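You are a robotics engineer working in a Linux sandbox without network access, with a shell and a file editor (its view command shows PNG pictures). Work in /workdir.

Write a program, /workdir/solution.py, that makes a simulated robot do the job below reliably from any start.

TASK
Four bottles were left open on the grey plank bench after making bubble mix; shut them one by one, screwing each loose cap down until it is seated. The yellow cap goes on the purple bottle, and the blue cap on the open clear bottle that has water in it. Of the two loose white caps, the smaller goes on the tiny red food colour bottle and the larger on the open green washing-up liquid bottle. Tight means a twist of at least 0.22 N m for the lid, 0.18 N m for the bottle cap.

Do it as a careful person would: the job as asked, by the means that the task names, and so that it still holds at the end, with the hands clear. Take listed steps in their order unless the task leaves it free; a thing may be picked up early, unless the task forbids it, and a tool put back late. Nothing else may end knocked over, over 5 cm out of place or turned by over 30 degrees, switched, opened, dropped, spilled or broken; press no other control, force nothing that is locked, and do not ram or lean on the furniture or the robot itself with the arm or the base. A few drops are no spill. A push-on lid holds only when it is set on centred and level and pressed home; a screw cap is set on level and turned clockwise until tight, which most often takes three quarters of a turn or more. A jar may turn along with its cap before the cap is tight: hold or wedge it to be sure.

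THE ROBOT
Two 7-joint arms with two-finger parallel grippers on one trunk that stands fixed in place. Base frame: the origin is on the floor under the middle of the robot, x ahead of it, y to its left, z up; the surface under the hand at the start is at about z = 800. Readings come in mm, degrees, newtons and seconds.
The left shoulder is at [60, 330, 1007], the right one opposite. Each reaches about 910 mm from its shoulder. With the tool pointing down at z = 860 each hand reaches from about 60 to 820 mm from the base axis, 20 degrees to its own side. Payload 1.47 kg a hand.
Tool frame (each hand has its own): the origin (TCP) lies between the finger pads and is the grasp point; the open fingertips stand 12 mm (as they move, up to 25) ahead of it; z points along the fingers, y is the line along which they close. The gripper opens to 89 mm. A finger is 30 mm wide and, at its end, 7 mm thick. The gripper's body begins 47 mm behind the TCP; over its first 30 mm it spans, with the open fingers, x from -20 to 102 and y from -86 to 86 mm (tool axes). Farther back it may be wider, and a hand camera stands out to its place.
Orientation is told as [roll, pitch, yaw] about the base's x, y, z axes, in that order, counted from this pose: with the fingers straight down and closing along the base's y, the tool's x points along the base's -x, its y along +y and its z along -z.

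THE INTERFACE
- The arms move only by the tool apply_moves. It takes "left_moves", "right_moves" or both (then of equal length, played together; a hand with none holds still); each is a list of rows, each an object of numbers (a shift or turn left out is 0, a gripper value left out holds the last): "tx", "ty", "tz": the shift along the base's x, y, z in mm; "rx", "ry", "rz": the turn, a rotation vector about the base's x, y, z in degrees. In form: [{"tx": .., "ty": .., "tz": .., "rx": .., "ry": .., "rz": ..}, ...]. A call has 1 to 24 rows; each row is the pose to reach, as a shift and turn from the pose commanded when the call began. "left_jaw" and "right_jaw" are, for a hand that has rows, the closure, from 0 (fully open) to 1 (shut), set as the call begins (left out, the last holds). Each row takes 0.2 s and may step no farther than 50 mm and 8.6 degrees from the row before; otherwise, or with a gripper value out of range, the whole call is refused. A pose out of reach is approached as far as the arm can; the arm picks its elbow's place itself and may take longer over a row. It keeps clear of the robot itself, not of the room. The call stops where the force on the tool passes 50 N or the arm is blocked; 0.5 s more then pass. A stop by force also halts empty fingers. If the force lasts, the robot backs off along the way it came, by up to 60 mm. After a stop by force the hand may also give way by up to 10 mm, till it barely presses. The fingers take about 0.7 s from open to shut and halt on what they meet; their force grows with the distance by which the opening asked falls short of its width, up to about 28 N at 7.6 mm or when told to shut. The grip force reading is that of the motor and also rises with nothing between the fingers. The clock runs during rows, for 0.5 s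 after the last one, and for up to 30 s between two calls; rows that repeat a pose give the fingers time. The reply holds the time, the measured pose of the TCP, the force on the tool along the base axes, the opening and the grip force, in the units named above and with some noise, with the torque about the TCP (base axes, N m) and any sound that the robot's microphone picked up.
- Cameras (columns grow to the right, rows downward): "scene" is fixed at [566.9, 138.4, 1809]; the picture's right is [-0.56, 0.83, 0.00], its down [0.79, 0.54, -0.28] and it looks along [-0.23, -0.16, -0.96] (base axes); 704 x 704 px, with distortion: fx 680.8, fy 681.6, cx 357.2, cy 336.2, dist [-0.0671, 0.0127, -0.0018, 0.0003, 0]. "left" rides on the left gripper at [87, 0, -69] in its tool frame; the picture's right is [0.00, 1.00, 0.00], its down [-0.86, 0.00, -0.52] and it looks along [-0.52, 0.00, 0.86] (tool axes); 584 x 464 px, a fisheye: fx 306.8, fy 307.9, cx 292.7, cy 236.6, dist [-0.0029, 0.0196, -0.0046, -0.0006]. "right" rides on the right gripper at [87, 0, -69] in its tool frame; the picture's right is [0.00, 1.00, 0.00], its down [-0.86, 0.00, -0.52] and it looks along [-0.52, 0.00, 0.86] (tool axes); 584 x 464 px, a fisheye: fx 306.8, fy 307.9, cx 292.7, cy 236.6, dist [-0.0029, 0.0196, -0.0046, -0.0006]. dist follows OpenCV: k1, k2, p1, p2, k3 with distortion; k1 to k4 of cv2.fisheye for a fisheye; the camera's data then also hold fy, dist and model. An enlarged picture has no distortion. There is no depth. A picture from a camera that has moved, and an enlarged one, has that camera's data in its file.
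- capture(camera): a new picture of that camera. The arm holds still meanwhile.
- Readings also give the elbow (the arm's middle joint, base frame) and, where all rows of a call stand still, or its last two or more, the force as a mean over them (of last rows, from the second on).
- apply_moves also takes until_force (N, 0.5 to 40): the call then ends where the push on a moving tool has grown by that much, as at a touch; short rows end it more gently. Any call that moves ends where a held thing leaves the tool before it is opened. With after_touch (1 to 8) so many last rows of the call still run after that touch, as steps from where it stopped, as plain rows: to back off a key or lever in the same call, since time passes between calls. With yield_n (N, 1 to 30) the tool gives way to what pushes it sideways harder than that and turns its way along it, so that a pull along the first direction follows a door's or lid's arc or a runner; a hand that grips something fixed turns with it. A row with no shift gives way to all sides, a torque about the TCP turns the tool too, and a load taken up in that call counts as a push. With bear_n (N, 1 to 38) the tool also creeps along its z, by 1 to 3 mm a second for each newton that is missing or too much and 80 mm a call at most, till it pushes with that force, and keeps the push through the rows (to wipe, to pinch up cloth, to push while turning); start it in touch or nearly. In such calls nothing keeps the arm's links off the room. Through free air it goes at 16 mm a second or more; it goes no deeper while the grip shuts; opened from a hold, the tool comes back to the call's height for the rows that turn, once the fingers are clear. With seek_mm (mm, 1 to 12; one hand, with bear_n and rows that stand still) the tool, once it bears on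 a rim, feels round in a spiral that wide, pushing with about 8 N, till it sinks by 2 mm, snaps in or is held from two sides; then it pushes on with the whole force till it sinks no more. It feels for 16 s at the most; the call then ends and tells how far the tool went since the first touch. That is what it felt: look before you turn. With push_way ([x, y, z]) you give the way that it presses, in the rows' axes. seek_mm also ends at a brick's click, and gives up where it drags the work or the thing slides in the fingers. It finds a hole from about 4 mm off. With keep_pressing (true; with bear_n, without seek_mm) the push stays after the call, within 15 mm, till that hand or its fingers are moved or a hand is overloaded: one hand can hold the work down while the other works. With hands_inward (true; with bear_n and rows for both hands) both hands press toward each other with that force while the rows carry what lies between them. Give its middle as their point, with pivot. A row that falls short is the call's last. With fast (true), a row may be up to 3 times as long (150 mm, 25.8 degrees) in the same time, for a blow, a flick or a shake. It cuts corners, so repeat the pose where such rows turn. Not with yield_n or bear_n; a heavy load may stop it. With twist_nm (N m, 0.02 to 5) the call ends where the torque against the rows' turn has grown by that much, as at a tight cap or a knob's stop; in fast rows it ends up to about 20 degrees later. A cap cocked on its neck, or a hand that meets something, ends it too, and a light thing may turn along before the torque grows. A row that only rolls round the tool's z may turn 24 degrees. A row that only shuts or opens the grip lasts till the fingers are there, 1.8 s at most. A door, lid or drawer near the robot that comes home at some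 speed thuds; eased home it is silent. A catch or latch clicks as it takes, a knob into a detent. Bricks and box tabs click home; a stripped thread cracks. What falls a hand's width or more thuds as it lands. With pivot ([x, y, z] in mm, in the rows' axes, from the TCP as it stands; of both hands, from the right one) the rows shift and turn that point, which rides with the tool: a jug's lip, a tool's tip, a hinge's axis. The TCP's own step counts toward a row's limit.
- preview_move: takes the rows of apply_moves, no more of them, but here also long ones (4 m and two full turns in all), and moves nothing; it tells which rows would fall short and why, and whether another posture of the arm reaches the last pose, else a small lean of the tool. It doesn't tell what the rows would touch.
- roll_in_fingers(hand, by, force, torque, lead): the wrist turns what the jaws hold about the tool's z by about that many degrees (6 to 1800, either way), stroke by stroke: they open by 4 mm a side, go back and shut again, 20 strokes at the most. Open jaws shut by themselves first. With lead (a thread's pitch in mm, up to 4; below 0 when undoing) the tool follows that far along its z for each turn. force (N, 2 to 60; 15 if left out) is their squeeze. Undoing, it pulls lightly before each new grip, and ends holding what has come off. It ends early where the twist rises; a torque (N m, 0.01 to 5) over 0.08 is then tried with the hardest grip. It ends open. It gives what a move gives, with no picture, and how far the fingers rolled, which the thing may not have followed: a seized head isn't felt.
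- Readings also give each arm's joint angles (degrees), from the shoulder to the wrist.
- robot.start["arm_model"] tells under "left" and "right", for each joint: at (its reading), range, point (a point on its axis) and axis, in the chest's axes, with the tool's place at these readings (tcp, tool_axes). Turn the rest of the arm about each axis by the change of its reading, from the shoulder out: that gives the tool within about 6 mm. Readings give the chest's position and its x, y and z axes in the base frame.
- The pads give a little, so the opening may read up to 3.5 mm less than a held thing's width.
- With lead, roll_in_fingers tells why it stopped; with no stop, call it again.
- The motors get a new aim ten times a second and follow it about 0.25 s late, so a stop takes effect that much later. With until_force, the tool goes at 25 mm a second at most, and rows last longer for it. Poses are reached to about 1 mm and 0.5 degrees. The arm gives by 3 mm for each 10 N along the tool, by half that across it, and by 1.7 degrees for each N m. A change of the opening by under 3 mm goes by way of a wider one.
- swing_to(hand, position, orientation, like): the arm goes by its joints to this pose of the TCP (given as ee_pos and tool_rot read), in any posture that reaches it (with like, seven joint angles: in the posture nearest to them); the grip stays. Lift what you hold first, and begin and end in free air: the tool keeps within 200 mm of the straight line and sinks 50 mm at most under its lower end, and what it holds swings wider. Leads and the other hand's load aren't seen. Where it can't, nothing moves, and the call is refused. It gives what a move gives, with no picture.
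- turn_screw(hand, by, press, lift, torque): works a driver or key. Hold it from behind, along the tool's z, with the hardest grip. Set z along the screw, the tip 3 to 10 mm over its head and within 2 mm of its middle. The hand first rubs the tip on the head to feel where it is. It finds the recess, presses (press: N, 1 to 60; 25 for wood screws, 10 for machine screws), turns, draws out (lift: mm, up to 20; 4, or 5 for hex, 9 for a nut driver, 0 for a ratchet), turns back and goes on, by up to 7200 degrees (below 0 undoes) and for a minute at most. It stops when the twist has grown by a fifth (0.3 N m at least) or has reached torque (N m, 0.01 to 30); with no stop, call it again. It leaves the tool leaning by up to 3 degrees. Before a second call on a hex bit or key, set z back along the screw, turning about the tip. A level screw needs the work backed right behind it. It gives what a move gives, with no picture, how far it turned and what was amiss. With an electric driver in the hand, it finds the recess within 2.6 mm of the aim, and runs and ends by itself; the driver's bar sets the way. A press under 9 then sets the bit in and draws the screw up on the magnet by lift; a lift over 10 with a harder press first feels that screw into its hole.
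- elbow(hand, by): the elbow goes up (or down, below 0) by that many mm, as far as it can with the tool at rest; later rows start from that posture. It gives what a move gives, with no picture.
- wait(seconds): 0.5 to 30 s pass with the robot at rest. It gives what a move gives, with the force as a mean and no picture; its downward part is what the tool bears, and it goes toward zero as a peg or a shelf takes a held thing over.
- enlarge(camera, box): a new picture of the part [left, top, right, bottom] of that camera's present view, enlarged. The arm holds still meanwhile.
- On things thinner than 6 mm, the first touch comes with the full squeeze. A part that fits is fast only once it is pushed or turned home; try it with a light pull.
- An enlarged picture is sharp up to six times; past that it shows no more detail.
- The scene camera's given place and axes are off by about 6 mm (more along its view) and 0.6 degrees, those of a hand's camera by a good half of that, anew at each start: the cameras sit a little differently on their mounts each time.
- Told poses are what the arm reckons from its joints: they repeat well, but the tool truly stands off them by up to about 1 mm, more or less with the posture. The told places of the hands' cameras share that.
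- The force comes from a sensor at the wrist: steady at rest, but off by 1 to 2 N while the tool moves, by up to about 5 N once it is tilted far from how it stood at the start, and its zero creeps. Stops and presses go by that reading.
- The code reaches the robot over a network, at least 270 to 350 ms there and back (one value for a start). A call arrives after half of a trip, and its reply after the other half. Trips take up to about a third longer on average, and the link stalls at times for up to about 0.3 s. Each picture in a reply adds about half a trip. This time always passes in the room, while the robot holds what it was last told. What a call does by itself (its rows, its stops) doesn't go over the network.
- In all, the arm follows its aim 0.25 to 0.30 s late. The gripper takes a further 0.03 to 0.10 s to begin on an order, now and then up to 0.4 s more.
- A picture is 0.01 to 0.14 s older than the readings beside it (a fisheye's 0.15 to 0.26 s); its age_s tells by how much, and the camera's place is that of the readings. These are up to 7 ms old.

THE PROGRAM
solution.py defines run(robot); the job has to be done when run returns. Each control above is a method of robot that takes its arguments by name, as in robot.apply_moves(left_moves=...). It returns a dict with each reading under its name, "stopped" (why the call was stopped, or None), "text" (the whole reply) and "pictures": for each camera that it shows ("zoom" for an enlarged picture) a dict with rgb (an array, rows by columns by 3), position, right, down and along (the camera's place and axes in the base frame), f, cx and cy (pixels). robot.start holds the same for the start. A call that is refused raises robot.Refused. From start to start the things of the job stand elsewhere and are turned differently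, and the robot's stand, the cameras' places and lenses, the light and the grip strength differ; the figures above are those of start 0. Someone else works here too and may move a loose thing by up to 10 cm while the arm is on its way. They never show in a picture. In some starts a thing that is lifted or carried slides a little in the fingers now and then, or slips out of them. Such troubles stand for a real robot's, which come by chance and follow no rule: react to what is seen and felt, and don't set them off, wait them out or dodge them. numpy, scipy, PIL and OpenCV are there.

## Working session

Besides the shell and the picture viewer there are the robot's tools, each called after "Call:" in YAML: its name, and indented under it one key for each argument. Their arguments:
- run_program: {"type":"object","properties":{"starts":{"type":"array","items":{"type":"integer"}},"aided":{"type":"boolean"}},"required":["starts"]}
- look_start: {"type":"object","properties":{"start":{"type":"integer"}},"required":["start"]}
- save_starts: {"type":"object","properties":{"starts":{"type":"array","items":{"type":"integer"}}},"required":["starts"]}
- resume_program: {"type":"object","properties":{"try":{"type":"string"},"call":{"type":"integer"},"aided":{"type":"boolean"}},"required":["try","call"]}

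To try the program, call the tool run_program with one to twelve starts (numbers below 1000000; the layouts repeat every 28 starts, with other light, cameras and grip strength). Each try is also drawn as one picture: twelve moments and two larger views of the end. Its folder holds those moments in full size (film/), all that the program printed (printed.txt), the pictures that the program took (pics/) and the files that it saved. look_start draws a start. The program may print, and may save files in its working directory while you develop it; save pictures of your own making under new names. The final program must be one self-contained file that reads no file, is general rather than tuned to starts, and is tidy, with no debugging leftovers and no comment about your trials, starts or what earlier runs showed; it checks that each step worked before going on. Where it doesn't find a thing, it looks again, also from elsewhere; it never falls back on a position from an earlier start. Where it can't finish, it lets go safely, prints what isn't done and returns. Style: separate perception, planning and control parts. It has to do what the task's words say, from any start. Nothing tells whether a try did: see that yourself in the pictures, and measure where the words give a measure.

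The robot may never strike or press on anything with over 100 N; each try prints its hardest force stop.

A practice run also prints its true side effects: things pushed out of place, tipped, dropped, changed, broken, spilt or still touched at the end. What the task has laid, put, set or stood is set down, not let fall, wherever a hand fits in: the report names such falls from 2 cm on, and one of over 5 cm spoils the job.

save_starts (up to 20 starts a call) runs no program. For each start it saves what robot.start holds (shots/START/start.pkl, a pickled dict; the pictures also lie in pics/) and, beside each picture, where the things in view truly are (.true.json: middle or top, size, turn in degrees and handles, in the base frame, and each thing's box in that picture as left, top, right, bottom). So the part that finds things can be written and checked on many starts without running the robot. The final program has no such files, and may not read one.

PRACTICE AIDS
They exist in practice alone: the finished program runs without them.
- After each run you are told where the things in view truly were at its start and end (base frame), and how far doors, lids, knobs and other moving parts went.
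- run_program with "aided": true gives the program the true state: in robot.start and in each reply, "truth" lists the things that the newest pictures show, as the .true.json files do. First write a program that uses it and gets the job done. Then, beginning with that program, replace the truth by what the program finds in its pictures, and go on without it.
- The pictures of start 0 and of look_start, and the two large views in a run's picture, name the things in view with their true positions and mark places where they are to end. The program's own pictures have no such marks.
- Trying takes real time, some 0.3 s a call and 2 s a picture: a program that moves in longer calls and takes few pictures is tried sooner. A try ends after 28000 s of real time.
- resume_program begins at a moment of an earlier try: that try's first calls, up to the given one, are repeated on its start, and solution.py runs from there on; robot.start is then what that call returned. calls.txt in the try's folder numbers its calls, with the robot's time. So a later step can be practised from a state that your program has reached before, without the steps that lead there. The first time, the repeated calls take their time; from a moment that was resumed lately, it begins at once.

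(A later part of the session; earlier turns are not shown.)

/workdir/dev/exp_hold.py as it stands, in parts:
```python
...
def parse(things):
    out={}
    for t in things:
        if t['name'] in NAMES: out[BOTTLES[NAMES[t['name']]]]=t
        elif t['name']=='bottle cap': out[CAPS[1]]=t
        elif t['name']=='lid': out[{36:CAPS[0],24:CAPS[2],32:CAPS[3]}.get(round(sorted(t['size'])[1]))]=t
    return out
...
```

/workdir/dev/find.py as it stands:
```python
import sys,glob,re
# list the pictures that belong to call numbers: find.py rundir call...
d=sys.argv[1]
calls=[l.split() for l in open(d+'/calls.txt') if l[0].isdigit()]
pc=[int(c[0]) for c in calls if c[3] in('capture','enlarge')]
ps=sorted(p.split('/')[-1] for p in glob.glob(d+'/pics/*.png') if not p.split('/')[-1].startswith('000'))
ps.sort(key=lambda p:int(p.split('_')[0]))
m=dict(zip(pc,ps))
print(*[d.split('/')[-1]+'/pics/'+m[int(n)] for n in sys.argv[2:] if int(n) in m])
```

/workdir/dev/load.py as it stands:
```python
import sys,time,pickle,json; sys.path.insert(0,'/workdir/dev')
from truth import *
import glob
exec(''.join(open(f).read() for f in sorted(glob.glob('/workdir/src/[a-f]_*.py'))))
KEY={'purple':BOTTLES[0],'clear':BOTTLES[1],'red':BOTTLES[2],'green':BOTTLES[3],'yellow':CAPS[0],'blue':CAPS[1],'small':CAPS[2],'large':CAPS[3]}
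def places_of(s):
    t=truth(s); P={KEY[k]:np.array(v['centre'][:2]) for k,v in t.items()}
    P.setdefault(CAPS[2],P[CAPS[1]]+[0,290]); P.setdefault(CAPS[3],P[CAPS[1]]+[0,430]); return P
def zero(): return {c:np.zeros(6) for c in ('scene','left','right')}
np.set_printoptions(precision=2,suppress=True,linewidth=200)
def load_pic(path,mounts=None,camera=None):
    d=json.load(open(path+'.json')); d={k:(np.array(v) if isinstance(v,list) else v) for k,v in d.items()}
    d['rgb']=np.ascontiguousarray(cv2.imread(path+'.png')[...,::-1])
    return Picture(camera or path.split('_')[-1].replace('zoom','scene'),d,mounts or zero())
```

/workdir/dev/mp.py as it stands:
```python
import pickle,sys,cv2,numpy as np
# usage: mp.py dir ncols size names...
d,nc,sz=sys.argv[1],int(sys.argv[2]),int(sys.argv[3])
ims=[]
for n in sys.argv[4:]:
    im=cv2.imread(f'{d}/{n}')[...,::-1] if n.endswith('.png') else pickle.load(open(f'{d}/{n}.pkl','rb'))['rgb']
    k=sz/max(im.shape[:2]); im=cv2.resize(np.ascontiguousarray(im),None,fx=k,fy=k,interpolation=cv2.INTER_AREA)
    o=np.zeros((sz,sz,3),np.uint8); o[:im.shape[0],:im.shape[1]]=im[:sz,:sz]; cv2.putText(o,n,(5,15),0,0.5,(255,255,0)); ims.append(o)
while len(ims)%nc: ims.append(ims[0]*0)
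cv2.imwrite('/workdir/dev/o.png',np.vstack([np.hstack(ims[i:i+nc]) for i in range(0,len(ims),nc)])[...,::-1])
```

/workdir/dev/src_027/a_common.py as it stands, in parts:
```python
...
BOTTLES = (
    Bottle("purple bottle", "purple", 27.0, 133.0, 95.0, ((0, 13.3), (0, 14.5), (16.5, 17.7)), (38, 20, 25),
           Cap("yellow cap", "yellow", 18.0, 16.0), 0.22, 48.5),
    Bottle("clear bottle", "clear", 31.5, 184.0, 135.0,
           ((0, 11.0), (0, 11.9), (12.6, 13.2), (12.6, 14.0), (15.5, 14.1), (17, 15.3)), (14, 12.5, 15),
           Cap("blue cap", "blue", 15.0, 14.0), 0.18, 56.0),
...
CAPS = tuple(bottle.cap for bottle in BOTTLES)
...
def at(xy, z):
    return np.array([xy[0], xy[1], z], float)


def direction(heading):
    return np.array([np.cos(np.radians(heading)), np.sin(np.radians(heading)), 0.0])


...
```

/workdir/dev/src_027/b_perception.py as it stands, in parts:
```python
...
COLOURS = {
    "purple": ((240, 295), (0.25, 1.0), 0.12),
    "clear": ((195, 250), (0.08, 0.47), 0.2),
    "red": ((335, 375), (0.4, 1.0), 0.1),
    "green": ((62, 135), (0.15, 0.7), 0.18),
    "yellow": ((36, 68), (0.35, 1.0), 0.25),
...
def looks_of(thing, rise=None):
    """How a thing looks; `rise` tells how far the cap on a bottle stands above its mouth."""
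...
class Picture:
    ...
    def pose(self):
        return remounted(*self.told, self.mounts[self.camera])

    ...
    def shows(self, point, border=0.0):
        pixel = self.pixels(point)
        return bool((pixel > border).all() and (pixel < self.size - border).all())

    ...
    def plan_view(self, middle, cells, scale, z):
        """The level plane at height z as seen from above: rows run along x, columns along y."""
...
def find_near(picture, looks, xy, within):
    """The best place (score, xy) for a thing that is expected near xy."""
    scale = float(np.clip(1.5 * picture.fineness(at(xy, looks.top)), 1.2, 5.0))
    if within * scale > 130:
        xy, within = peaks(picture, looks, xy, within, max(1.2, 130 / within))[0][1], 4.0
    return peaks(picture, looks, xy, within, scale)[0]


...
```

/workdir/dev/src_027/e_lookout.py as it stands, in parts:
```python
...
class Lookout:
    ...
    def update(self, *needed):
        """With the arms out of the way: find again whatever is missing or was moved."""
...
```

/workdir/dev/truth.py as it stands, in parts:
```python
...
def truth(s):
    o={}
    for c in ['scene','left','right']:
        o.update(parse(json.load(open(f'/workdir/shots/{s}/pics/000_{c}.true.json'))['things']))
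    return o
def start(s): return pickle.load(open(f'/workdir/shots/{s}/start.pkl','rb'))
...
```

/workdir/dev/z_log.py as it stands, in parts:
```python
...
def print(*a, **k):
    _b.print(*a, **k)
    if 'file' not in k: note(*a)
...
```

```bash
cd /workdir && cut -c1-220 runs/027_start37/log.txt | grep -v ' turn \| contact \|regrip' | sed -n 1,120p; python dev/find.py runs/027_start37 296 297 298 304 305 307 308
```

```text
[11 6s] survey [('pur', 0.82), ('cle', 0.66), ('red', 0.9), ('gre', 0.89), ('yel', 0.89), ('blu', 0.9), ('sma', 0.94), ('lar', 0.93)]
[25 41s] purple bottle 1 [ 577.4 -243.5] [0. 0.] <pur [ 576. -246.  866.] y18.0 t0>
[25 41s] clear bottle 1 [615.8 -45.2] [0. 0.] <cle [615. -46. 892.] y6.0 t0>
[25 41s] red bottle 3 [571.3 294.3] [0.2 0.2] <red [572. 295. 836.] y-33.0 t0>
[25 41s] green bottle 1 [445.1 103.4] [0. 0.] <gre [444. 104. 881.] y88.0 t0>
[25 41s] yellow cap 4 [391.3 -89.5] [0.1 0.1] <yel [390. -90. 808.] y-90.0 t0>
[25 41s] blue cap 3 [ 392. -228.5] [0.1 0.1] <blu [ 390. -230.  807.] y-90.0 t0>
[25 41s] small white cap 2 [390.7 59.8] [0.1 0. ] <whi [390.  60. 808.] y-90.0 t0>
[25 41s] large white cap 4 [390. 199.3] [0.2 0.3] <whi [390. 200. 808.] y-90.0 t0>
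[25 41s] {'scene': ([ 4.1, 0.2, 4.5, 0.5, 0.9, -0.1]), 'left': ([-1.8, 0.8, -4.2, -0.1, 0.1, -0.4]), 'right': ([-0. , -0.7, 3.6, 0.1, 0. , -0.3])}
[26 41s] PLAN set purple bottle right 36 10 [ 99.5 -70.5]
[32 47s] sight purple bottle (([ 577.1, -244.5]), 0.75) [ 577.4 -243.5] <pur [ 576. -246.  866.] y18.0 t0>
[35 51s] sight purple bottle (([ 577.5, -245.7]), 0.79) [ 577.1 -244.5] <pur [ 576. -246.  866.] y18.0 t0>
[35 51s] neck [([ 577.2, -245.1]), ([ 577.3, -245.1])]
[42 59s] sight yellow cap (([390.5, -89.1]), 0.93) [391.3 -89.5] <yel [390. -90. 808.] y-90.0 t0>
[46 63s] held 0.8 [ 1.6 -0.8 21.2] [390. -89.4 829.2] 35.2 <yel [390. -90. 808.] y-90.0 t0>
[54 73s] sight purple bottle (([ 577.3, -245.4]), 0.74) [ 577.5 -245.7] <pur [ 576. -246.  866.] y18.0 t0>
[56 73s] held 0.7 [ 1.6 -0.8 20.7] [ 577.3 -246.3 1014.7] 35.2 <yel [ 577. -246.  994.] y-116.0 t0>
[60 78s] held 0.69 [ 1.6 -0.8 21.5] [ 576.1 -246.1 952.5] 35.2 <yel [ 576. -246.  932.] y-117.0 t0>
[64 82s] sight purple bottle (([ 576. , -245.1]), 0.79) [ 577.5 -245. ] <pur [ 576. -246.  866.] y18.0 t0> <yel [ 576. -246.  931.] y-117.0 t0>
[67 88s] PLAN screw purple bottle left -30.0 [ 576. -245.1] [ 99.3 -70.7]
[73 96s] sight purple bottle (([ 576.8, -247.4]), 0.89) [ 576. -245.1] <pur [ 576. -246.  866.] y18.0 t0> <yel [ 576. -246.  931.] y-117.0 t0>
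[77 103s] holding 52.5 10.6 [3.3 0.9 0.9] <pur [ 576. -246.  866.] y18.0 t0>
[82 108s] sight purple bottle (([ 577.6, -244.9]), 0.79) [ 576.8 -247.4] <pur [ 577. -245.  866.] y18.0 t0> <yel [ 577. -245.  931.] y-116.0 t0>
[98 138s] sight purple bottle (([ 577. , -244.4]), 0.76) [ 577.6 -244.9] <pur [ 576. -245.  867.] y15.0 t0> <yel [ 576. -245.  929.] y-17.0 t0>
[105 153s] PLAN set clear bottle right 17 27 [117.1 -52.9]
[111 160s] sight clear bottle (([615.7, -45.1]), 0.69) [615.8 -45.2] <cle [615. -46. 892.] y6.0 t0>
[115 165s] sight clear bottle (([616. , -45.2]), 0.64) [615.7 -45.1] <cle [615. -46. 892.] y6.0 t0>
[115 165s] neck [([615.8, -45.1]), ([615.9, -45.1])]
[121 173s] sight blue cap (([ 391.2, -229.1]), 0.94) [ 392. -228.5] <blu [ 390. -230.  807.] y-90.0 t0>
[125 177s] held 0.74 [ 0.5 -0.7 19.9] [ 391.4 -229.2 826.9] 30.1 <blu [ 390. -230.  807.] y-90.0 t1>
[133 186s] sight clear bottle (([615.9, -44.7]), 0.66) [616. -45.2] <cle [615. -46. 892.] y6.0 t0>
[135 186s] held 0.65 [ 0.5 -0.7 20.9] [ 616.3 -45.3 1066.3] 30.1 <blu [ 615.  -46. 1046.] y-80.0 t0>
[139 193s] held 0.64 [ 0.5 -0.7 20.6] [ 615.8 -45.4 1001.7] 30.1 <blu [615. -46. 982.] y-80.0 t0>
[143 196s] sight clear bottle (([616.9, -45.2]), 0.74) [616. -44.5] <cle [615. -47. 892.] y6.0 t0> <blu [615. -47. 982.] y-80.0 t0>
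[146 203s] PLAN screw clear bottle left -6.0 [616.9 -45.2] [117.1 -52.9]
[152 211s] sight clear bottle (([615. , -47.3]), 0.88) [616.9 -45.2] <cle [615. -47. 892.] y6.0 t0> <blu [615. -47. 982.] y-80.0 t0>
[156 219s] holding 59.2 9.0 [ 3.1 -0.8 1.4] <cle [616. -46. 892.] y6.0 t0>
[161 224s] sight clear bottle (([615.8, -42.8]), 0.69) [615. -47.3] <cle [616. -45. 892.] y6.0 t0> <blu [616. -45. 982.] y-79.0 t0>
[185 268s] sight clear bottle (([616.4, -41.7]), 0.69) [615.8 -42.8] <cle [615. -44. 892.] y4.0 t0> <blu [616. -44. 979.] y-73.0 t0>
[192 284s] PLAN room green bottle right 66.0 [445.1 103.4 511.1 128.7]
[197 293s] sight green bottle (([444.8, 105.2]), 0.82) [445.1 103.4] <gre [444. 104. 881.] y88.0 t0>
[201 300s] holding 54.7 11.1 [-0.5 -0.6 0.4] <gre [444. 104. 881.] y88.0 t0>
[203 303s] carry [507.8 121.5 857.8] 54.7 <gre [510. 127. 891.] y88.0 t0>
[205 306s] stood [507.8 121.4 848.7] <gre [511. 128. 881.] y88.0 t0>
[210 316s] PLAN set red bottle left -39 -4 [ 86. -84.]
[216 322s] sight red bottle (([572.7, 294.3]), 0.77) [571.3 294.3] <red [572. 295. 836.] y-33.0 t0>
[219 326s] sight red bottle (([572.6, 294.2]), 0.76) [572.7 294.3] <red [572. 295. 836.] y-33.0 t0>
[219 326s] neck [([572.6, 294.3]), ([572.6, 294.3])]
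[226 335s] sight small white cap (([389.4, 59.9]), 0.95) [390.7 59.8] <whi [390.  60. 808.] y-90.0 t0>
[230 339s] held 0.84 [ 0.9 -0.4 20.6] [389.3 60.9 828.6] 23.2 <whi [391.  61. 808.] y-90.0 t0>
[238 348s] sight red bottle (([572.6, 294.6]), 0.7) [572.6 294.2] <red [572. 295. 836.] y-33.0 t0>
[240 348s] held 0.64 [ 0.9 -0.4 21.4] [572.1 293.7 955. ] 23.2 <whi [574. 294. 935.] y-54.0 t0>
[244 354s] held 0.64 [ 0.9 -0.4 21.4] [572.6 294.1 892.3] 23.2 <whi [574. 295. 872.] y-54.0 t0>
[248 358s] sight red bottle (([572.7, 295.7]), 0.78) [573.5 294.6] <red [573. 295. 836.] y-33.0 t0> <whi [573. 295. 871.] y-54.0 t0>
[251 363s] PLAN screw red bottle right 18.0 [572.7 295.7] [ 66.2 -23.8]
[257 372s] sight red bottle (([574.9, 296.9]), 0.86) [572.7 295.7] <red [573. 295. 836.] y-33.0 t0> <whi [573. 295. 871.] y-54.0 t0>
[261 380s] holding 29.1 26.3 [-0.6 -1.1 -0.2] <red [573. 297. 837.] y-32.0 t0>
[266 385s] sight red bottle (([573.7, 295.5]), 0.75) [574.9 296.9] <red [574. 297. 837.] y-32.0 t0> <whi [574. 297. 872.] y-53.0 t0>
[286 420s] sight red bottle (([574.2, 296. ]), 0.89) [573.7 295.5] <red [574. 296. 837.] y-32.0 t0> <whi [574. 296. 869.] y46.0 t0>
[293 434s] PLAN set green bottle left 8 -24 [ 66. -104.]
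[297 438s] gone left green bottle [511.1 128.7] <gre [511. 128. 881.] y88.0 t0>
[297 438s] Setback: the green bottle is no longer seen at [511. 129.].
[297 438s] state <pur [ 576. -245.  866.] y15.0 t0> <cle [615. -45. 892.] y4.0 t0> <red [574. 296. 836.] y-32.0 t0> <gre [511. 128. 881.] y88.0 t0> <yel [ 576. -245.  929.] y-17.0 t0> <blu [615. -45. 979.] y-73.0 t0> <wh
[301 444s] search scene green bottle (([511.3, 127.5]), 0.92, ([0., 0., 1.])) None <gre [511. 128. 881.] y88.0 t0>
[301 444s] PLAN set green bottle left 8 -54 [ 65.8 -104.2]
[305 450s] gone left green bottle [511.3 127.5] <gre [511. 128. 881.] y88.0 t0>
[308 453s] sight green bottle None [511.3 127.5] <gre [511. 128. 881.] y88.0 t0>
[308 453s] Setback: the left camera does not show the green bottle as it should be.
[308 453s] state <pur [ 576. -245.  866.] y15.0 t0> <cle [615. -45. 892.] y4.0 t0> <red [574. 296. 836.] y-32.0 t0> <gre [511. 128. 881.] y88.0 t0> <yel [ 576. -245.  929.] y-17.0 t0> <blu [615. -45. 979.] y-73.0 t0> <wh
[312 458s] search scene green bottle (([511.3, 127.5]), 0.91, ([0., 0., 1.])) None <gre [511. 128. 881.] y88.0 t0>
[312 458s] PLAN set green bottle left 8 6 [ 65.8 -104.2]
[316 464s] gone left green bottle [511.3 127.5] <gre [511. 128. 881.] y88.0 t0>
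[319 468s] sight green bottle None [511.3 127.5] <gre [511. 128. 881.] y88.0 t0>
[319 468s] Setback: the left camera does not show the green bottle as it should be.
[319 468s] state <pur [ 576. -245.  866.] y15.0 t0> <cle [615. -45. 892.] y4.0 t0> <red [574. 296. 836.] y-32.0 t0> <gre [511. 128. 881.] y88.0 t0> <yel [ 576. -245.  929.] y-17.0 t0> <blu [615. -45. 979.] y-73.0 t0> <wh
[323 473s] search scene green bottle (([511.3, 127.5]), 0.92, ([0., 0., 1.])) None <gre [511. 128. 881.] y88.0 t0>
[323 473s] PLAN set green bottle left 8 36 [ 65.8 -104.2]
[327 478s] gone left green bottle [511.3 127.5] <gre [511. 128. 881.] y88.0 t0>
[330 481s] sight green bottle None [511.3 127.5] <gre [511. 128. 881.] y88.0 t0>
[330 481s] Setback: the left camera does not show the green bottle as it should be.
[330 481s] state <pur [ 576. -245.  866.] y15.0 t0> <cle [615. -45. 892.] y4.0 t0> <red [574. 296. 836.] y-32.0 t0> <gre [511. 128. 881.] y88.0 t0> <yel [ 576. -245.  929.] y-17.0 t0> <blu [615. -45. 979.] y-73.0 t0> <wh
[334 486s] search scene green bottle (([511.3, 127.5]), 0.91, ([0., 0., 1.])) None <gre [511. 128. 881.] y88.0 t0>
[334 486s] PLAN set green bottle left 8 -84 [ 65.8 -104.2]
[338 492s] gone left green bottle [511.3 127.5] <gre [511. 128. 881.] y88.0 t0>
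[341 496s] sight green bottle None [511.3 127.5] <gre [511. 128. 881.] y88.0 t0>
[341 496s] Setback: the left camera does not show the green bottle as it should be.
[341 496s] state <pur [ 576. -245.  866.] y15.0 t0> <cle [615. -45. 892.] y4.0 t0> <red [574. 296. 836.] y-32.0 t0> <gre [511. 128. 881.] y88.0 t0> <yel [ 576. -245.  929.] y-17.0 t0> <blu [615. -45. 979.] y-73.0 t0> <wh
[345 500s] search scene green bottle (([511.3, 127.5]), 0.91, ([0., 0., 1.])) None <gre [511. 128. 881.] y88.0 t0>
[345 500s] PLAN set green bottle left 8 -114 [ 65.8 -104.2]
[349 506s] gone left green bottle [511.3 127.5] <gre [511. 128. 881.] y88.0 t0>
[352 509s] sight green bottle None [511.3 127.5] <gre [511. 128. 881.] y88.0 t0>
[352 509s] Setback: the left camera does not show the green bottle as it should be.
[352 509s] state <pur [ 576. -245.  866.] y15.0 t0> <cle [615. -45. 892.] y4.0 t0> <red [574. 296. 836.] y-32.0 t0> <gre [511. 128. 881.] y88.0 t0> <yel [ 576. -245.  929.] y-17.0 t0> <blu [615. -45. 979.] y-73.0 t0> <wh
[356 513s] search scene green bottle (([511.3, 127.5]), 0.92, ([0., 0., 1.])) None <gre [511. 128. 881.] y88.0 t0>
[356 513s] PLAN set green bottle left 8 66 [ 65.8 -104.2]
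[360 518s] gone left green bottle [511.3 127.5] <gre [511. 128. 881.] y88.0 t0>
[363 522s] sight green bottle None [511.3 127.5] <gre [511. 128. 881.] y88.0 t0>
[363 522s] Setback: the left camera does not show the green bottle as it should be.
[363 522s] state <pur [ 576. -245.  866.] y15.0 t0> <cle [615. -45. 892.] y4.0 t0> <red [574. 296. 836.] y-32.0 t0> <gre [511. 128. 881.] y88.0 t0> <yel [ 576. -245.  929.] y-17.0 t0> <blu [615. -45. 979.] y-73.0 t0> <wh
[367 526s] search scene green bottle (([511.3, 127.5]), 0.91, ([0., 0., 1.])) None <gre [511. 128. 881.] y88.0 t0>
[367 526s] PLAN set green bottle left 8 96 [ 65.8 -104.2]
[371 531s] gone left green bottle [511.3 127.5] <gre [511. 128. 881.] y88.0 t0>
[374 535s] sight green bottle None [511.3 127.5] <gre [511. 128. 881.] y88.0 t0>
[374 535s] Setback: the left camera does not show the green bottle as it should be.
[374 535s] state <pur [ 576. -245.  866.] y15.0 t0> <cle [615. -45. 892.] y4.0 t0> <red [574. 296. 836.] y-32.0 t0> <gre [511. 128. 881.] y88.0 t0> <yel [ 576. -245.  929.] y-17.0 t0> <blu [615. -45. 979.] y-73.0 t0> <wh
[378 539s] search scene green bottle (([511.4, 127.5]), 0.91, ([0., 0., 1.])) None <gre [511. 128. 881.] y88.0 t0>
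[378 539s] PLAN set green bottle left 8 -144 [ 65.8 -104.2]
[382 544s] gone left green bottle [511.4 127.5] <gre [511. 128. 881.] y88.0 t0>
[385 548s] sight green bottle None [511.4 127.5] <gre [511. 128. 881.] y88.0 t0>
[385 548s] Setback: the left camera does not show the green bottle as it should be.
[385 548s] state <pur [ 576. -245.  866.] y15.0 t0> <cle [615. -45. 892.] y4.0 t0> <red [574. 296. 836.] y-32.0 t0> <gre [511. 128. 881.] y88.0 t0> <yel [ 576. -245.  929.] y-17.0 t0> <blu [615. -45. 979.] y-73.0 t0> <wh
[389 552s] search scene green bottle (([511.3, 127.5]), 0.91, ([0., 0., 1.])) None <gre [511. 128. 881.] y88.0 t0>
[389 552s] Not done: the green bottle is not shut tight; the green bottle is not back at its place.
027_start37/pics/326_left.png 027_start37/pics/327_zoom.png 027_start37/pics/334_left.png 027_start37/pics/335_zoom.png 027_start37/pics/337_left.png 027_start37/pics/338_zoom.png
```

```bash
cd /workdir && python dev/mp.py runs 3 500 027_start37/pics/326_left.png 027_start37/pics/327_zoom.png 027_start37/pics/334_left.png 027_start37/pics/335_zoom.png 027_start37/pics/337_left.png 027_start37/pics/338_zoom.png
```

```text
(no output)
```

View /workdir/dev/o.png

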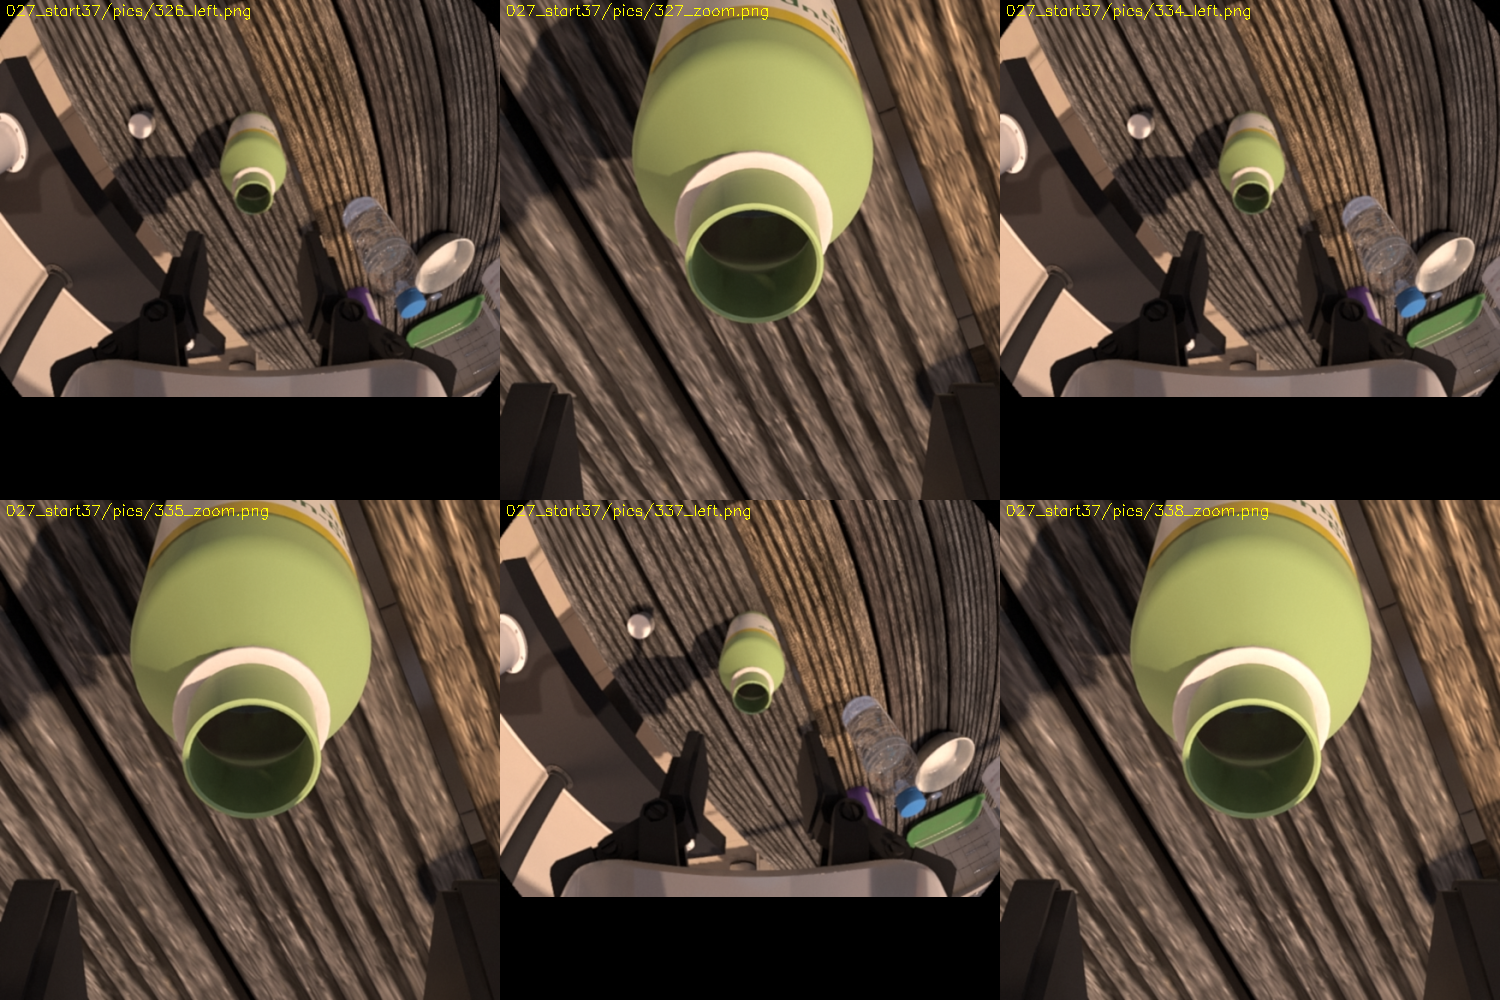

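```bash
cd /workdir && cat > dev/t40.py <<'E'
from load import *
p=load_pic('/workdir/runs/027_start37/pics/338_zoom',camera='left')
p.mounts['left']=np.array([-1.8,0.8,-4.2,-0.1,0.1,-0.4])
im=p.data['rgb'].astype(np.float32)/255
h=cv2.cvtColor(im,cv2.COLOR_RGB2HSV)
H,W=im.shape[:2]
for f in [(0.25,0.5),(0.25,0.65),(0.35,0.7),(0.25,0.35),(0.15,0.5)]:
    print(h[int(f[0]*H),int(f[1]*W)])
L=looks_of(BOTTLES[3]); xy=np.array([511.,128.])
print(find_near(p,L,xy,10))
print(find_near(p,replace(L,patch=(L.patch[0],L.patch[1],L.patch[2],'any')),xy,10) if COLOURS.update(any=((-180,540),(-1,1),-1)) is None else 0)
E
cd dev && python t40.py; cat truth.py | head -30; ls ../shots | wc -l; ls ../shots/0
```

```text
[60.    0.41  0.72]
[62.12  0.4   0.83]
[61.45  0.39  0.84]
[58.21  0.43  0.62]
[60.8   0.4   0.73]
(0.11456675827503204, array([510.8 , 126.38]))
(0.703998863697052, array([510.91, 126.58]))
import json,pickle
NAMES={'food colour bottle':'red','washing-up liquid bottle':'green','empty plastic bottle':'clear','bubble mix bottle':'purple'}
def parse(things):
    out={}
    for t in things:
        if t['name'] in NAMES: out[NAMES[t['name']]]=t
        elif t['name']=='bottle cap': out['blue']=t
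        elif t['name']=='lid': out[{36:'yellow',24:'small',32:'large'}[round(min(t['size'][:2]))]]=t
    return out
def truth(s):
    o={}
    for c in ['scene','left','right']:
        o.update(parse(json.load(open(f'/workdir/shots/{s}/pics/000_{c}.true.json'))['things']))
    return o
def start(s): return pickle.load(open(f'/workdir/shots/{s}/start.pkl','rb'))
if __name__=='__main__':
    import numpy as np
    for s in range(28):
        t=truth(s)
        print(s,'caps',t['blue']['centre'][:2],*[f"{k} {int(t[k]['centre'][0])},{int(t[k]['centre'][1])} r={min(np.hypot(t[k]['centre'][0]-60,t[k]['centre'][1]-y) for y in (330,-330)):.0f} |" for k in ['purple','clear','green','red']])
60
pics
start.pkl
```

```bash
cd /workdir && cat > dev/t41.py <<'E'
from load import *
COLOURS['any']=((-180,540),(-1,1),-1)
rows=[]
import os
for s in sorted(map(int,os.listdir('/workdir/shots'))):
    st=start(s)
    for cam in ('scene','left','right'):
        p=Picture(cam,st['pictures'][cam],zero())
        T=parse(json.load(open(f'/workdir/shots/{s}/pics/000_{cam}.true.json'))['things'])
        im=p.data['rgb'].astype(np.float32)/255
        H,W=im.shape[:2]
        for k,t in T.items():
            th=KEY[k]; L=looks_of(th); xy=np.array(t['centre'][:2],float)
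            if not p.shows(at(xy,L.top),25): continue
            # colour from the box of the thing
            rows.append((s,cam,k,t['box']))
pickle.dump(rows,open('rows41.pkl','wb'))
print(len(rows),rows[:5])
E
cd dev && python t41.py; python - <<'E'
import json
print(json.load(open('/workdir/shots/0/pics/000_left.true.json'))['things'][:3])
E
```

```text
[{'name': 'food colour bottle', 'centre': [627.0, 134.0, 836.0], 'size': [30.0, 30.0, 73.0], 'yaw': 72.0, 'tilt': 0, 'foot_top_z': [800.0, 873.0], 'box': [286, 254, 302, 288]}, {'name': 'washing-up liquid bottle', 'centre': [489.0, 98.0, 881.0], 'size': [56.0, 56.0, 163.0], 'yaw': 94.0, 'tilt': 0, 'foot_top_z': [800.0, 963.0], 'box': [249, 179, 290, 254]}, {'name': 'empty plastic bottle', 'centre': [497.0, -138.0, 892.0], 'size': [63.0, 63.0, 184.0], 'yaw': 15.0, 'tilt': 0, 'foot_top_z': [800.0, 984.0], 'box': [92, 185, 163, 265]}]Traceback (most recent call last):
  File "/workdir/dev/t41.py", line 16, in <module>
    rows.append((s,cam,k,t['box']))
                         ~^^^^^^^
KeyError: 'box'
```

Call:
save_starts:
  starts: [60,61,62,63,64,65,66,67,68,69,70,71,72,73,74,75,76,77,78,79]

```text
shots/60: start.pkl, pics/000_scene.true.json, pics/000_right.true.json, pics/000_left.true.json
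shots/61: start.pkl, pics/000_scene.true.json, pics/000_right.true.json, pics/000_left.true.json
shots/62: start.pkl, pics/000_scene.true.json, pics/000_right.true.json, pics/000_left.true.json
shots/63: start.pkl, pics/000_scene.true.json, pics/000_right.true.json, pics/000_left.true.json
shots/64: start.pkl, pics/000_scene.true.json, pics/000_right.true.json, pics/000_left.true.json
shots/65: start.pkl, pics/000_scene.true.json, pics/000_right.true.json, pics/000_left.true.json
shots/66: start.pkl, pics/000_scene.true.json, pics/000_right.true.json, pics/000_left.true.json
shots/67: start.pkl, pics/000_scene.true.json, pics/000_right.true.json, pics/000_left.true.json
shots/68: start.pkl, pics/000_scene.true.json, pics/000_right.true.json, pics/000_left.true.json
shots/69: start.pkl, pics/000_scene.true.json, pics/000_right.true.json, pics/000_left.true.json
shots/70: start.pkl, pics/000_scene.true.json, pics/000_right.true.json, pics/000_left.true.json
shots/71: start.pkl, pics/000_scene.true.json, pics/000_right.true.json, pics/000_left.true.json
shots/72: start.pkl, pics/000_scene.true.json, pics/000_right.true.json, pics/000_left.true.json
shots/73: start.pkl, pics/000_scene.true.json, pics/000_right.true.json, pics/000_left.true.json
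shots/74: start.pkl, pics/000_scene.true.json, pics/000_right.true.json, pics/000_left.true.json
shots/75: start.pkl, pics/000_scene.true.json, pics/000_right.true.json, pics/000_left.true.json
shots/76: start.pkl, pics/000_scene.true.json, pics/000_right.true.json, pics/000_left.true.json
shots/77: start.pkl, pics/000_scene.true.json, pics/000_right.true.json, pics/000_left.true.json
shots/78: start.pkl, pics/000_scene.true.json, pics/000_right.true.json, pics/000_left.true.json
shots/79: start.pkl, pics/000_scene.true.json, pics/000_right.true.json, pics/000_left.true.json
```

Call:
save_starts:
  starts: [80,81,82,83,84,85,86,87,88,89,90,91,92,93,94,95,96,97,98,99]

```text
shots/80: start.pkl, pics/000_scene.true.json, pics/000_right.true.json, pics/000_left.true.json
shots/81: start.pkl, pics/000_scene.true.json, pics/000_right.true.json, pics/000_left.true.json
shots/82: start.pkl, pics/000_scene.true.json, pics/000_right.true.json, pics/000_left.true.json
shots/83: start.pkl, pics/000_scene.true.json, pics/000_right.true.json, pics/000_left.true.json
shots/84: start.pkl, pics/000_scene.true.json, pics/000_right.true.json, pics/000_left.true.json
shots/85: start.pkl, pics/000_scene.true.json, pics/000_right.true.json, pics/000_left.true.json
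shots/86: start.pkl, pics/000_scene.true.json, pics/000_right.true.json, pics/000_left.true.json
shots/87: start.pkl, pics/000_scene.true.json, pics/000_right.true.json, pics/000_left.true.json
shots/88: start.pkl, pics/000_scene.true.json, pics/000_right.true.json, pics/000_left.true.json
shots/89: start.pkl, pics/000_scene.true.json, pics/000_right.true.json, pics/000_left.true.json
shots/90: start.pkl, pics/000_scene.true.json, pics/000_right.true.json, pics/000_left.true.json
shots/91: start.pkl, pics/000_scene.true.json, pics/000_right.true.json, pics/000_left.true.json
shots/92: start.pkl, pics/000_scene.true.json, pics/000_right.true.json, pics/000_left.true.json
shots/93: start.pkl, pics/000_scene.true.json, pics/000_right.true.json, pics/000_left.true.json
shots/94: start.pkl, pics/000_scene.true.json, pics/000_right.true.json, pics/000_left.true.json
shots/95: start.pkl, pics/000_scene.true.json, pics/000_right.true.json, pics/000_left.true.json
shots/96: start.pkl, pics/000_scene.true.json, pics/000_right.true.json, pics/000_left.true.json
shots/97: start.pkl, pics/000_scene.true.json, pics/000_right.true.json, pics/000_left.true.json
shots/98: start.pkl, pics/000_scene.true.json, pics/000_right.true.json, pics/000_left.true.json
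shots/99: start.pkl, pics/000_scene.true.json, pics/000_right.true.json, pics/000_left.true.json
```

```bash
cd /workdir && cat > dev/t41.py <<'E'
from load import *
import os
WIDE={'purple':((225,320),0.2),'red':((325,385),0.35),'green':((48,150),0.15),'yellow':((25,75),0.4),'blue':((175,240),0.25)}
rows=[]
for s in sorted(map(int,os.listdir('/workdir/shots'))):
    st=start(s)
    for cam in ('scene','left','right'):
        p=Picture(cam,st['pictures'][cam],zero())
        T=parse(json.load(open(f'/workdir/shots/{s}/pics/000_{cam}.true.json'))['things'])
        im=p.data['rgb'].astype(np.float32)/255
        hsv=cv2.cvtColor(im,cv2.COLOR_RGB2HSV)
        # bench colour: median over the plan view of the bench's middle
        v=p.plan_view(np.array([500.,0]),(110,280),1.0,800.).reshape(-1,3); v=v[(v.min(1)>0.08)]
        lg=np.log(v); cast=np.median(lg-lg[:,1:2],0)
        for k,t in T.items():
            if 'box' not in t: continue
            l,tp,r,b=t['box']; l=max(l,0); tp=max(tp,0)
            px=im[tp:b+1,l:r+1].reshape(-1,3); h=hsv[tp:b+1,l:r+1].reshape(-1,3)
            if len(px)<40: continue
            if k in WIDE:
                (a,z),sm=WIDE[k]; m=((h[:,0]-a)%360<z-a)&(h[:,1]>sm)&(h[:,2]>0.15)
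                if k=='yellow': m&=h[:,2]>np.percentile(h[:,2],65)
                if m.mean()<0.15: continue
            elif k in('small','large'):
                m=h[:,2]>np.percentile(h[:,2],75)
            else: continue
            rows.append((s,cam,k,np.median(px[m],0),cast))
pickle.dump(rows,open('rows41.pkl','wb'))
E
cat > dev/t42.py <<'E'
from load import *
rows=pickle.load(open('rows41.pkl','rb'))
def hsv(c): return cv2.cvtColor(np.array(c,np.float32)[None,None],cv2.COLOR_RGB2HSV)[0,0]
for cam in ('scene','left','right'):
    C=np.array([r[4] for r in rows if r[1]==cam]); print(cam,'cast',np.percentile(C,[0,10,50,90,100],axis=0).T)
ref=np.median([r[4] for r in rows],0)
for k in ['purple','red','green','yellow','blue','small','large']:
    for name,f in (('raw',lambda r:r[3]),('wb ',lambda r:r[3]*np.exp(ref-r[4]))):
        H=np.array([hsv(f(r)) for r in rows if r[2]==k]); 
        if k=='red': H[:,0]=(H[:,0]+180)%360+180
        print(k,name,len(H),'hue',np.percentile(H[:,0],[0,2,50,98,100]).round(),'sat',np.percentile(H[:,1],[0,2,50,98,100]),'val',np.percentile(H[:,2],[0,2,50,100]))
E
cd dev && python t41.py && python t42.py
```

```text
scene cast [[-0.02  0.03  0.08  0.12  0.16]
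 [ 0.    0.    0.    0.    0.  ]
 [-0.16 -0.12 -0.07 -0.01  0.02]]
left cast [[-0.13  0.02  0.08  0.12  0.22]
 [ 0.    0.    0.    0.    0.  ]
 [-0.2  -0.12 -0.07 -0.    0.08]]
right cast [[-0.01  0.02  0.08  0.12  0.17]
 [ 0.    0.    0.    0.    0.  ]
 [-0.22 -0.12 -0.07 -0.    0.05]]
purple raw 286 hue [248. 258. 269. 285. 292.] sat [0.38 0.39 0.45 0.51 0.53] val [0.27 0.29 0.4  0.65]
purple wb  286 hue [261. 263. 269. 283. 297.] sat [0.36 0.4  0.45 0.5  0.52] val [0.26 0.3  0.4  0.64]
red raw 295 hue [353. 354. 361. 367. 372.] sat [0.49 0.51 0.66 0.76 0.78] val [0.23 0.28 0.39 0.62]
red wb  295 hue [356. 357. 361. 365. 370.] sat [0.44 0.5  0.66 0.76 0.79] val [0.24 0.28 0.39 0.62]
green raw 283 hue [ 53.  60.  75. 101. 110.] sat [0.22 0.24 0.32 0.41 0.45] val [0.19 0.27 0.42 0.76]
green wb  283 hue [ 58.  61.  75.  88. 106.] sat [0.25 0.27 0.32 0.41 0.42] val [0.19 0.27 0.42 0.76]
yellow raw 215 hue [41. 43. 49. 59. 61.] sat [0.41 0.43 0.66 0.77 0.79] val [0.29 0.62 0.94 1.  ]
yellow wb  215 hue [43. 44. 48. 60. 61.] sat [0.37 0.43 0.67 0.78 0.8 ] val [0.32 0.66 0.94 1.07]
blue raw 283 hue [199. 206. 212. 216. 218.] sat [0.32 0.4  0.56 0.66 0.68] val [0.44 0.51 0.77 0.99]
blue wb  283 hue [193. 207. 212. 215. 216.] sat [0.37 0.43 0.57 0.63 0.64] val [0.4  0.49 0.77 1.01]
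small raw 288 hue [nan nan nan nan nan] sat [nan nan nan nan nan] val [nan nan nan nan]
small wb  288 hue [nan nan nan nan nan] sat [nan nan nan nan nan] val [nan nan nan nan]
large raw 258 hue [nan nan nan nan nan] sat [nan nan nan nan nan] val [nan nan nan nan]
large wb  258 hue [nan nan nan nan nan] sat [nan nan nan nan nan] val [nan nan nan nan]
numpy/_core/fromnumeric.py:3860: RuntimeWarning: Mean of empty slice.
  return _methods._mean(a, axis=axis, dtype=dtype,
numpy/_core/_methods.py:136: RuntimeWarning: invalid value encountered in divide
  ret = um.true_divide(
```

```bash
cd /workdir && cat > dev/t43.py <<'E'
from load import *
import os
rng=np.random.default_rng(0)
COLOURS['any']=((-180,540),(-1,1),-1)
R={}
for s in sorted(map(int,os.listdir('/workdir/shots'))):
    st=start(s); P=places_of(s)
    for cam in ('scene','left','right'):
        p=Picture(cam,st['pictures'][cam],zero())
        T=parse(json.load(open(f'/workdir/shots/{s}/pics/000_{cam}.true.json'))['things'])
        for k,t in T.items():
            th=KEY[k]; L=looks_of(th); xy=np.array(t['centre'][:2],float)
            if th in CAPS or not p.shows(at(xy,L.top),60): continue
            eye=p.pose[0]; point=at(xy,L.top)
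            if np.linalg.norm((point - eye)[:2]) > 1.3 * (eye - point)[2]: continue
            E=replace(L,patch=(*L.patch[:3],'any'))
            w=22 if cam=='scene' else 10
            a=find_near(p,L,xy,w); b=find_near(p,E,xy,w)
            fs=[]
            for _ in range(2):
                q=xy+rng.uniform(45,100)*direction(rng.uniform(0,360))[:2]
                if p.shows(at(q,L.top),60) and min(np.linalg.norm(q-v) for v in P.values())>40: fs.append(find_near(p,E,q,10)[0])
            R.setdefault((k,cam=='scene'),[]).append((s,cam,a[0],b[0],max(fs,default=0),np.linalg.norm(a[1]-b[1])))
for key,v in sorted(R.items()):
    A=np.array([x[2:] for x in v])
    print(key,len(v),'with colour',np.percentile(A[:,0],[0,3,10,50]),'edges',np.percentile(A[:,1],[0,3,10,50]),'false',np.percentile(A[:,2],[50,90,98,100]),'apart',np.percentile(A[:,3],[90,98,100]))
    print('    ',[(x[0],x[1],round(x[2],2),round(x[3],2)) for x in sorted(v,key=lambda x:x[2]/x[3])[:5]])
E
cd dev && OMP_NUM_THREADS=1 python t43.py
```

```text
Traceback (most recent call last):
  File "/workdir/dev/t43.py", line 7, in <module>
    st=start(s); P=places_of(s)
                   ~~~~~~~~~^^^
  File "/workdir/dev/load.py", line 8, in places_of
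    P.setdefault(CAPS[2],P[CAPS[1]]+[0,290]); P.setdefault(CAPS[3],P[CAPS[1]]+[0,430]); return P
                         ~^^^^^^^^^
KeyError: Cap(name='blue cap', colour='blue', radius=15.0, height=14.0)
```

```bash
cd /workdir/dev && sed -i 's/st=start(s); P=places_of(s)/st=start(s); P={k:np.array(v["centre"][:2]) for k,v in truth(s).items()}/' t43.py && OMP_NUM_THREADS=1 python t43.py; python - <<'E'
from truth import *
for s in range(100):
    t=truth(s)
    m=[k for k in ['purple','clear','green','red','yellow','blue','small','large'] if k not in t]
    if m: print(s,m)
E
```

```text
('clear', False) 55 with colour [0.07 0.14 0.21 0.37] edges [0.16 0.19 0.26 0.38] false [0.17 0.23 0.28 0.36] apart [1.08 2.85 4.97]
     [(30, 'right', 0.07, 0.17), (56, 'right', 0.2, 0.38), (55, 'left', 0.1, 0.16), (61, 'right', 0.17, 0.26), (5, 'right', 0.21, 0.25)]
('clear', True) 100 with colour [0.47 0.49 0.51 0.63] edges [0.48 0.49 0.53 0.65] false [0.16 0.23 0.26 0.35] apart [1.25 2.73 4.36]
     [(6, 'scene', 0.49, 0.67), (81, 'scene', 0.51, 0.69), (38, 'scene', 0.5, 0.6), (3, 'scene', 0.61, 0.73), (17, 'scene', 0.58, 0.68)]
('green', False) 68 with colour [0.16 0.18 0.45 0.53] edges [0.16 0.19 0.45 0.53] false [0.18 0.27 0.32 0.33] apart [0.   0.56 3.39]
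     [(37, 'left', 0.17, 0.62), (13, 'right', 0.51, 0.53), (0, 'left', 0.53, 0.53), (0, 'right', 0.55, 0.55), (4, 'left', 0.47, 0.47)]
('green', True) 100 with colour [0.69 0.76 0.81 0.86] edges [0.69 0.76 0.81 0.86] false [0.18 0.26 0.35 0.63] apart [0. 0. 0.]
     [(0, 'scene', 0.88, 0.88), (1, 'scene', 0.88, 0.88), (2, 'scene', 0.8, 0.8), (3, 'scene', 0.85, 0.85), (4, 'scene', 0.9, 0.9)]
('purple', False) 88 with colour [0.09 0.42 0.5  0.59] edges [0.11 0.42 0.5  0.59] false [0.24 0.3  0.35 0.37] apart [0.   0.   0.14]
     [(27, 'right', 0.09, 0.11), (0, 'right', 0.59, 0.59), (1, 'right', 0.63, 0.63), (2, 'right', 0.67, 0.67), (3, 'right', 0.58, 0.58)]
('purple', True) 100 with colour [0.68 0.75 0.78 0.87] edges [0.68 0.75 0.78 0.87] false [0.15 0.21 0.25 0.3 ] apart [0. 0. 0.]
     [(0, 'scene', 0.68, 0.68), (1, 'scene', 0.89, 0.89), (2, 'scene', 0.88, 0.88), (3, 'scene', 0.86, 0.86), (4, 'scene', 0.91, 0.91)]
('red', False) 129 with colour [0.13 0.36 0.44 0.56] edges [0.19 0.39 0.44 0.56] false [0.2  0.29 0.35 0.38] apart [ 0.    0.58 16.49]
     [(69, 'right', 0.13, 0.21), (68, 'right', 0.29, 0.41), (13, 'right', 0.21, 0.28), (40, 'right', 0.42, 0.49), (60, 'right', 0.16, 0.19)]
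('red', True) 100 with colour [0.07 0.68 0.73 0.85] edges [0.24 0.68 0.73 0.85] false [0.19 0.27 0.3  0.39] apart [0.39 0.67 1.65]
     [(37, 'scene', 0.07, 0.24), (38, 'scene', 0.79, 0.93), (64, 'scene', 0.82, 0.92), (0, 'scene', 0.88, 0.94), (31, 'scene', 0.92, 0.93)]
6 ['small', 'large']
15 ['large']
24 ['small', 'large']
33 ['small', 'large']
34 ['large']
38 ['large']
49 ['large']
52 ['large']
64 ['large']
72 ['blue']
79 ['large']
80 ['large']
87 ['small', 'large']
90 ['large']
93 ['large']
```

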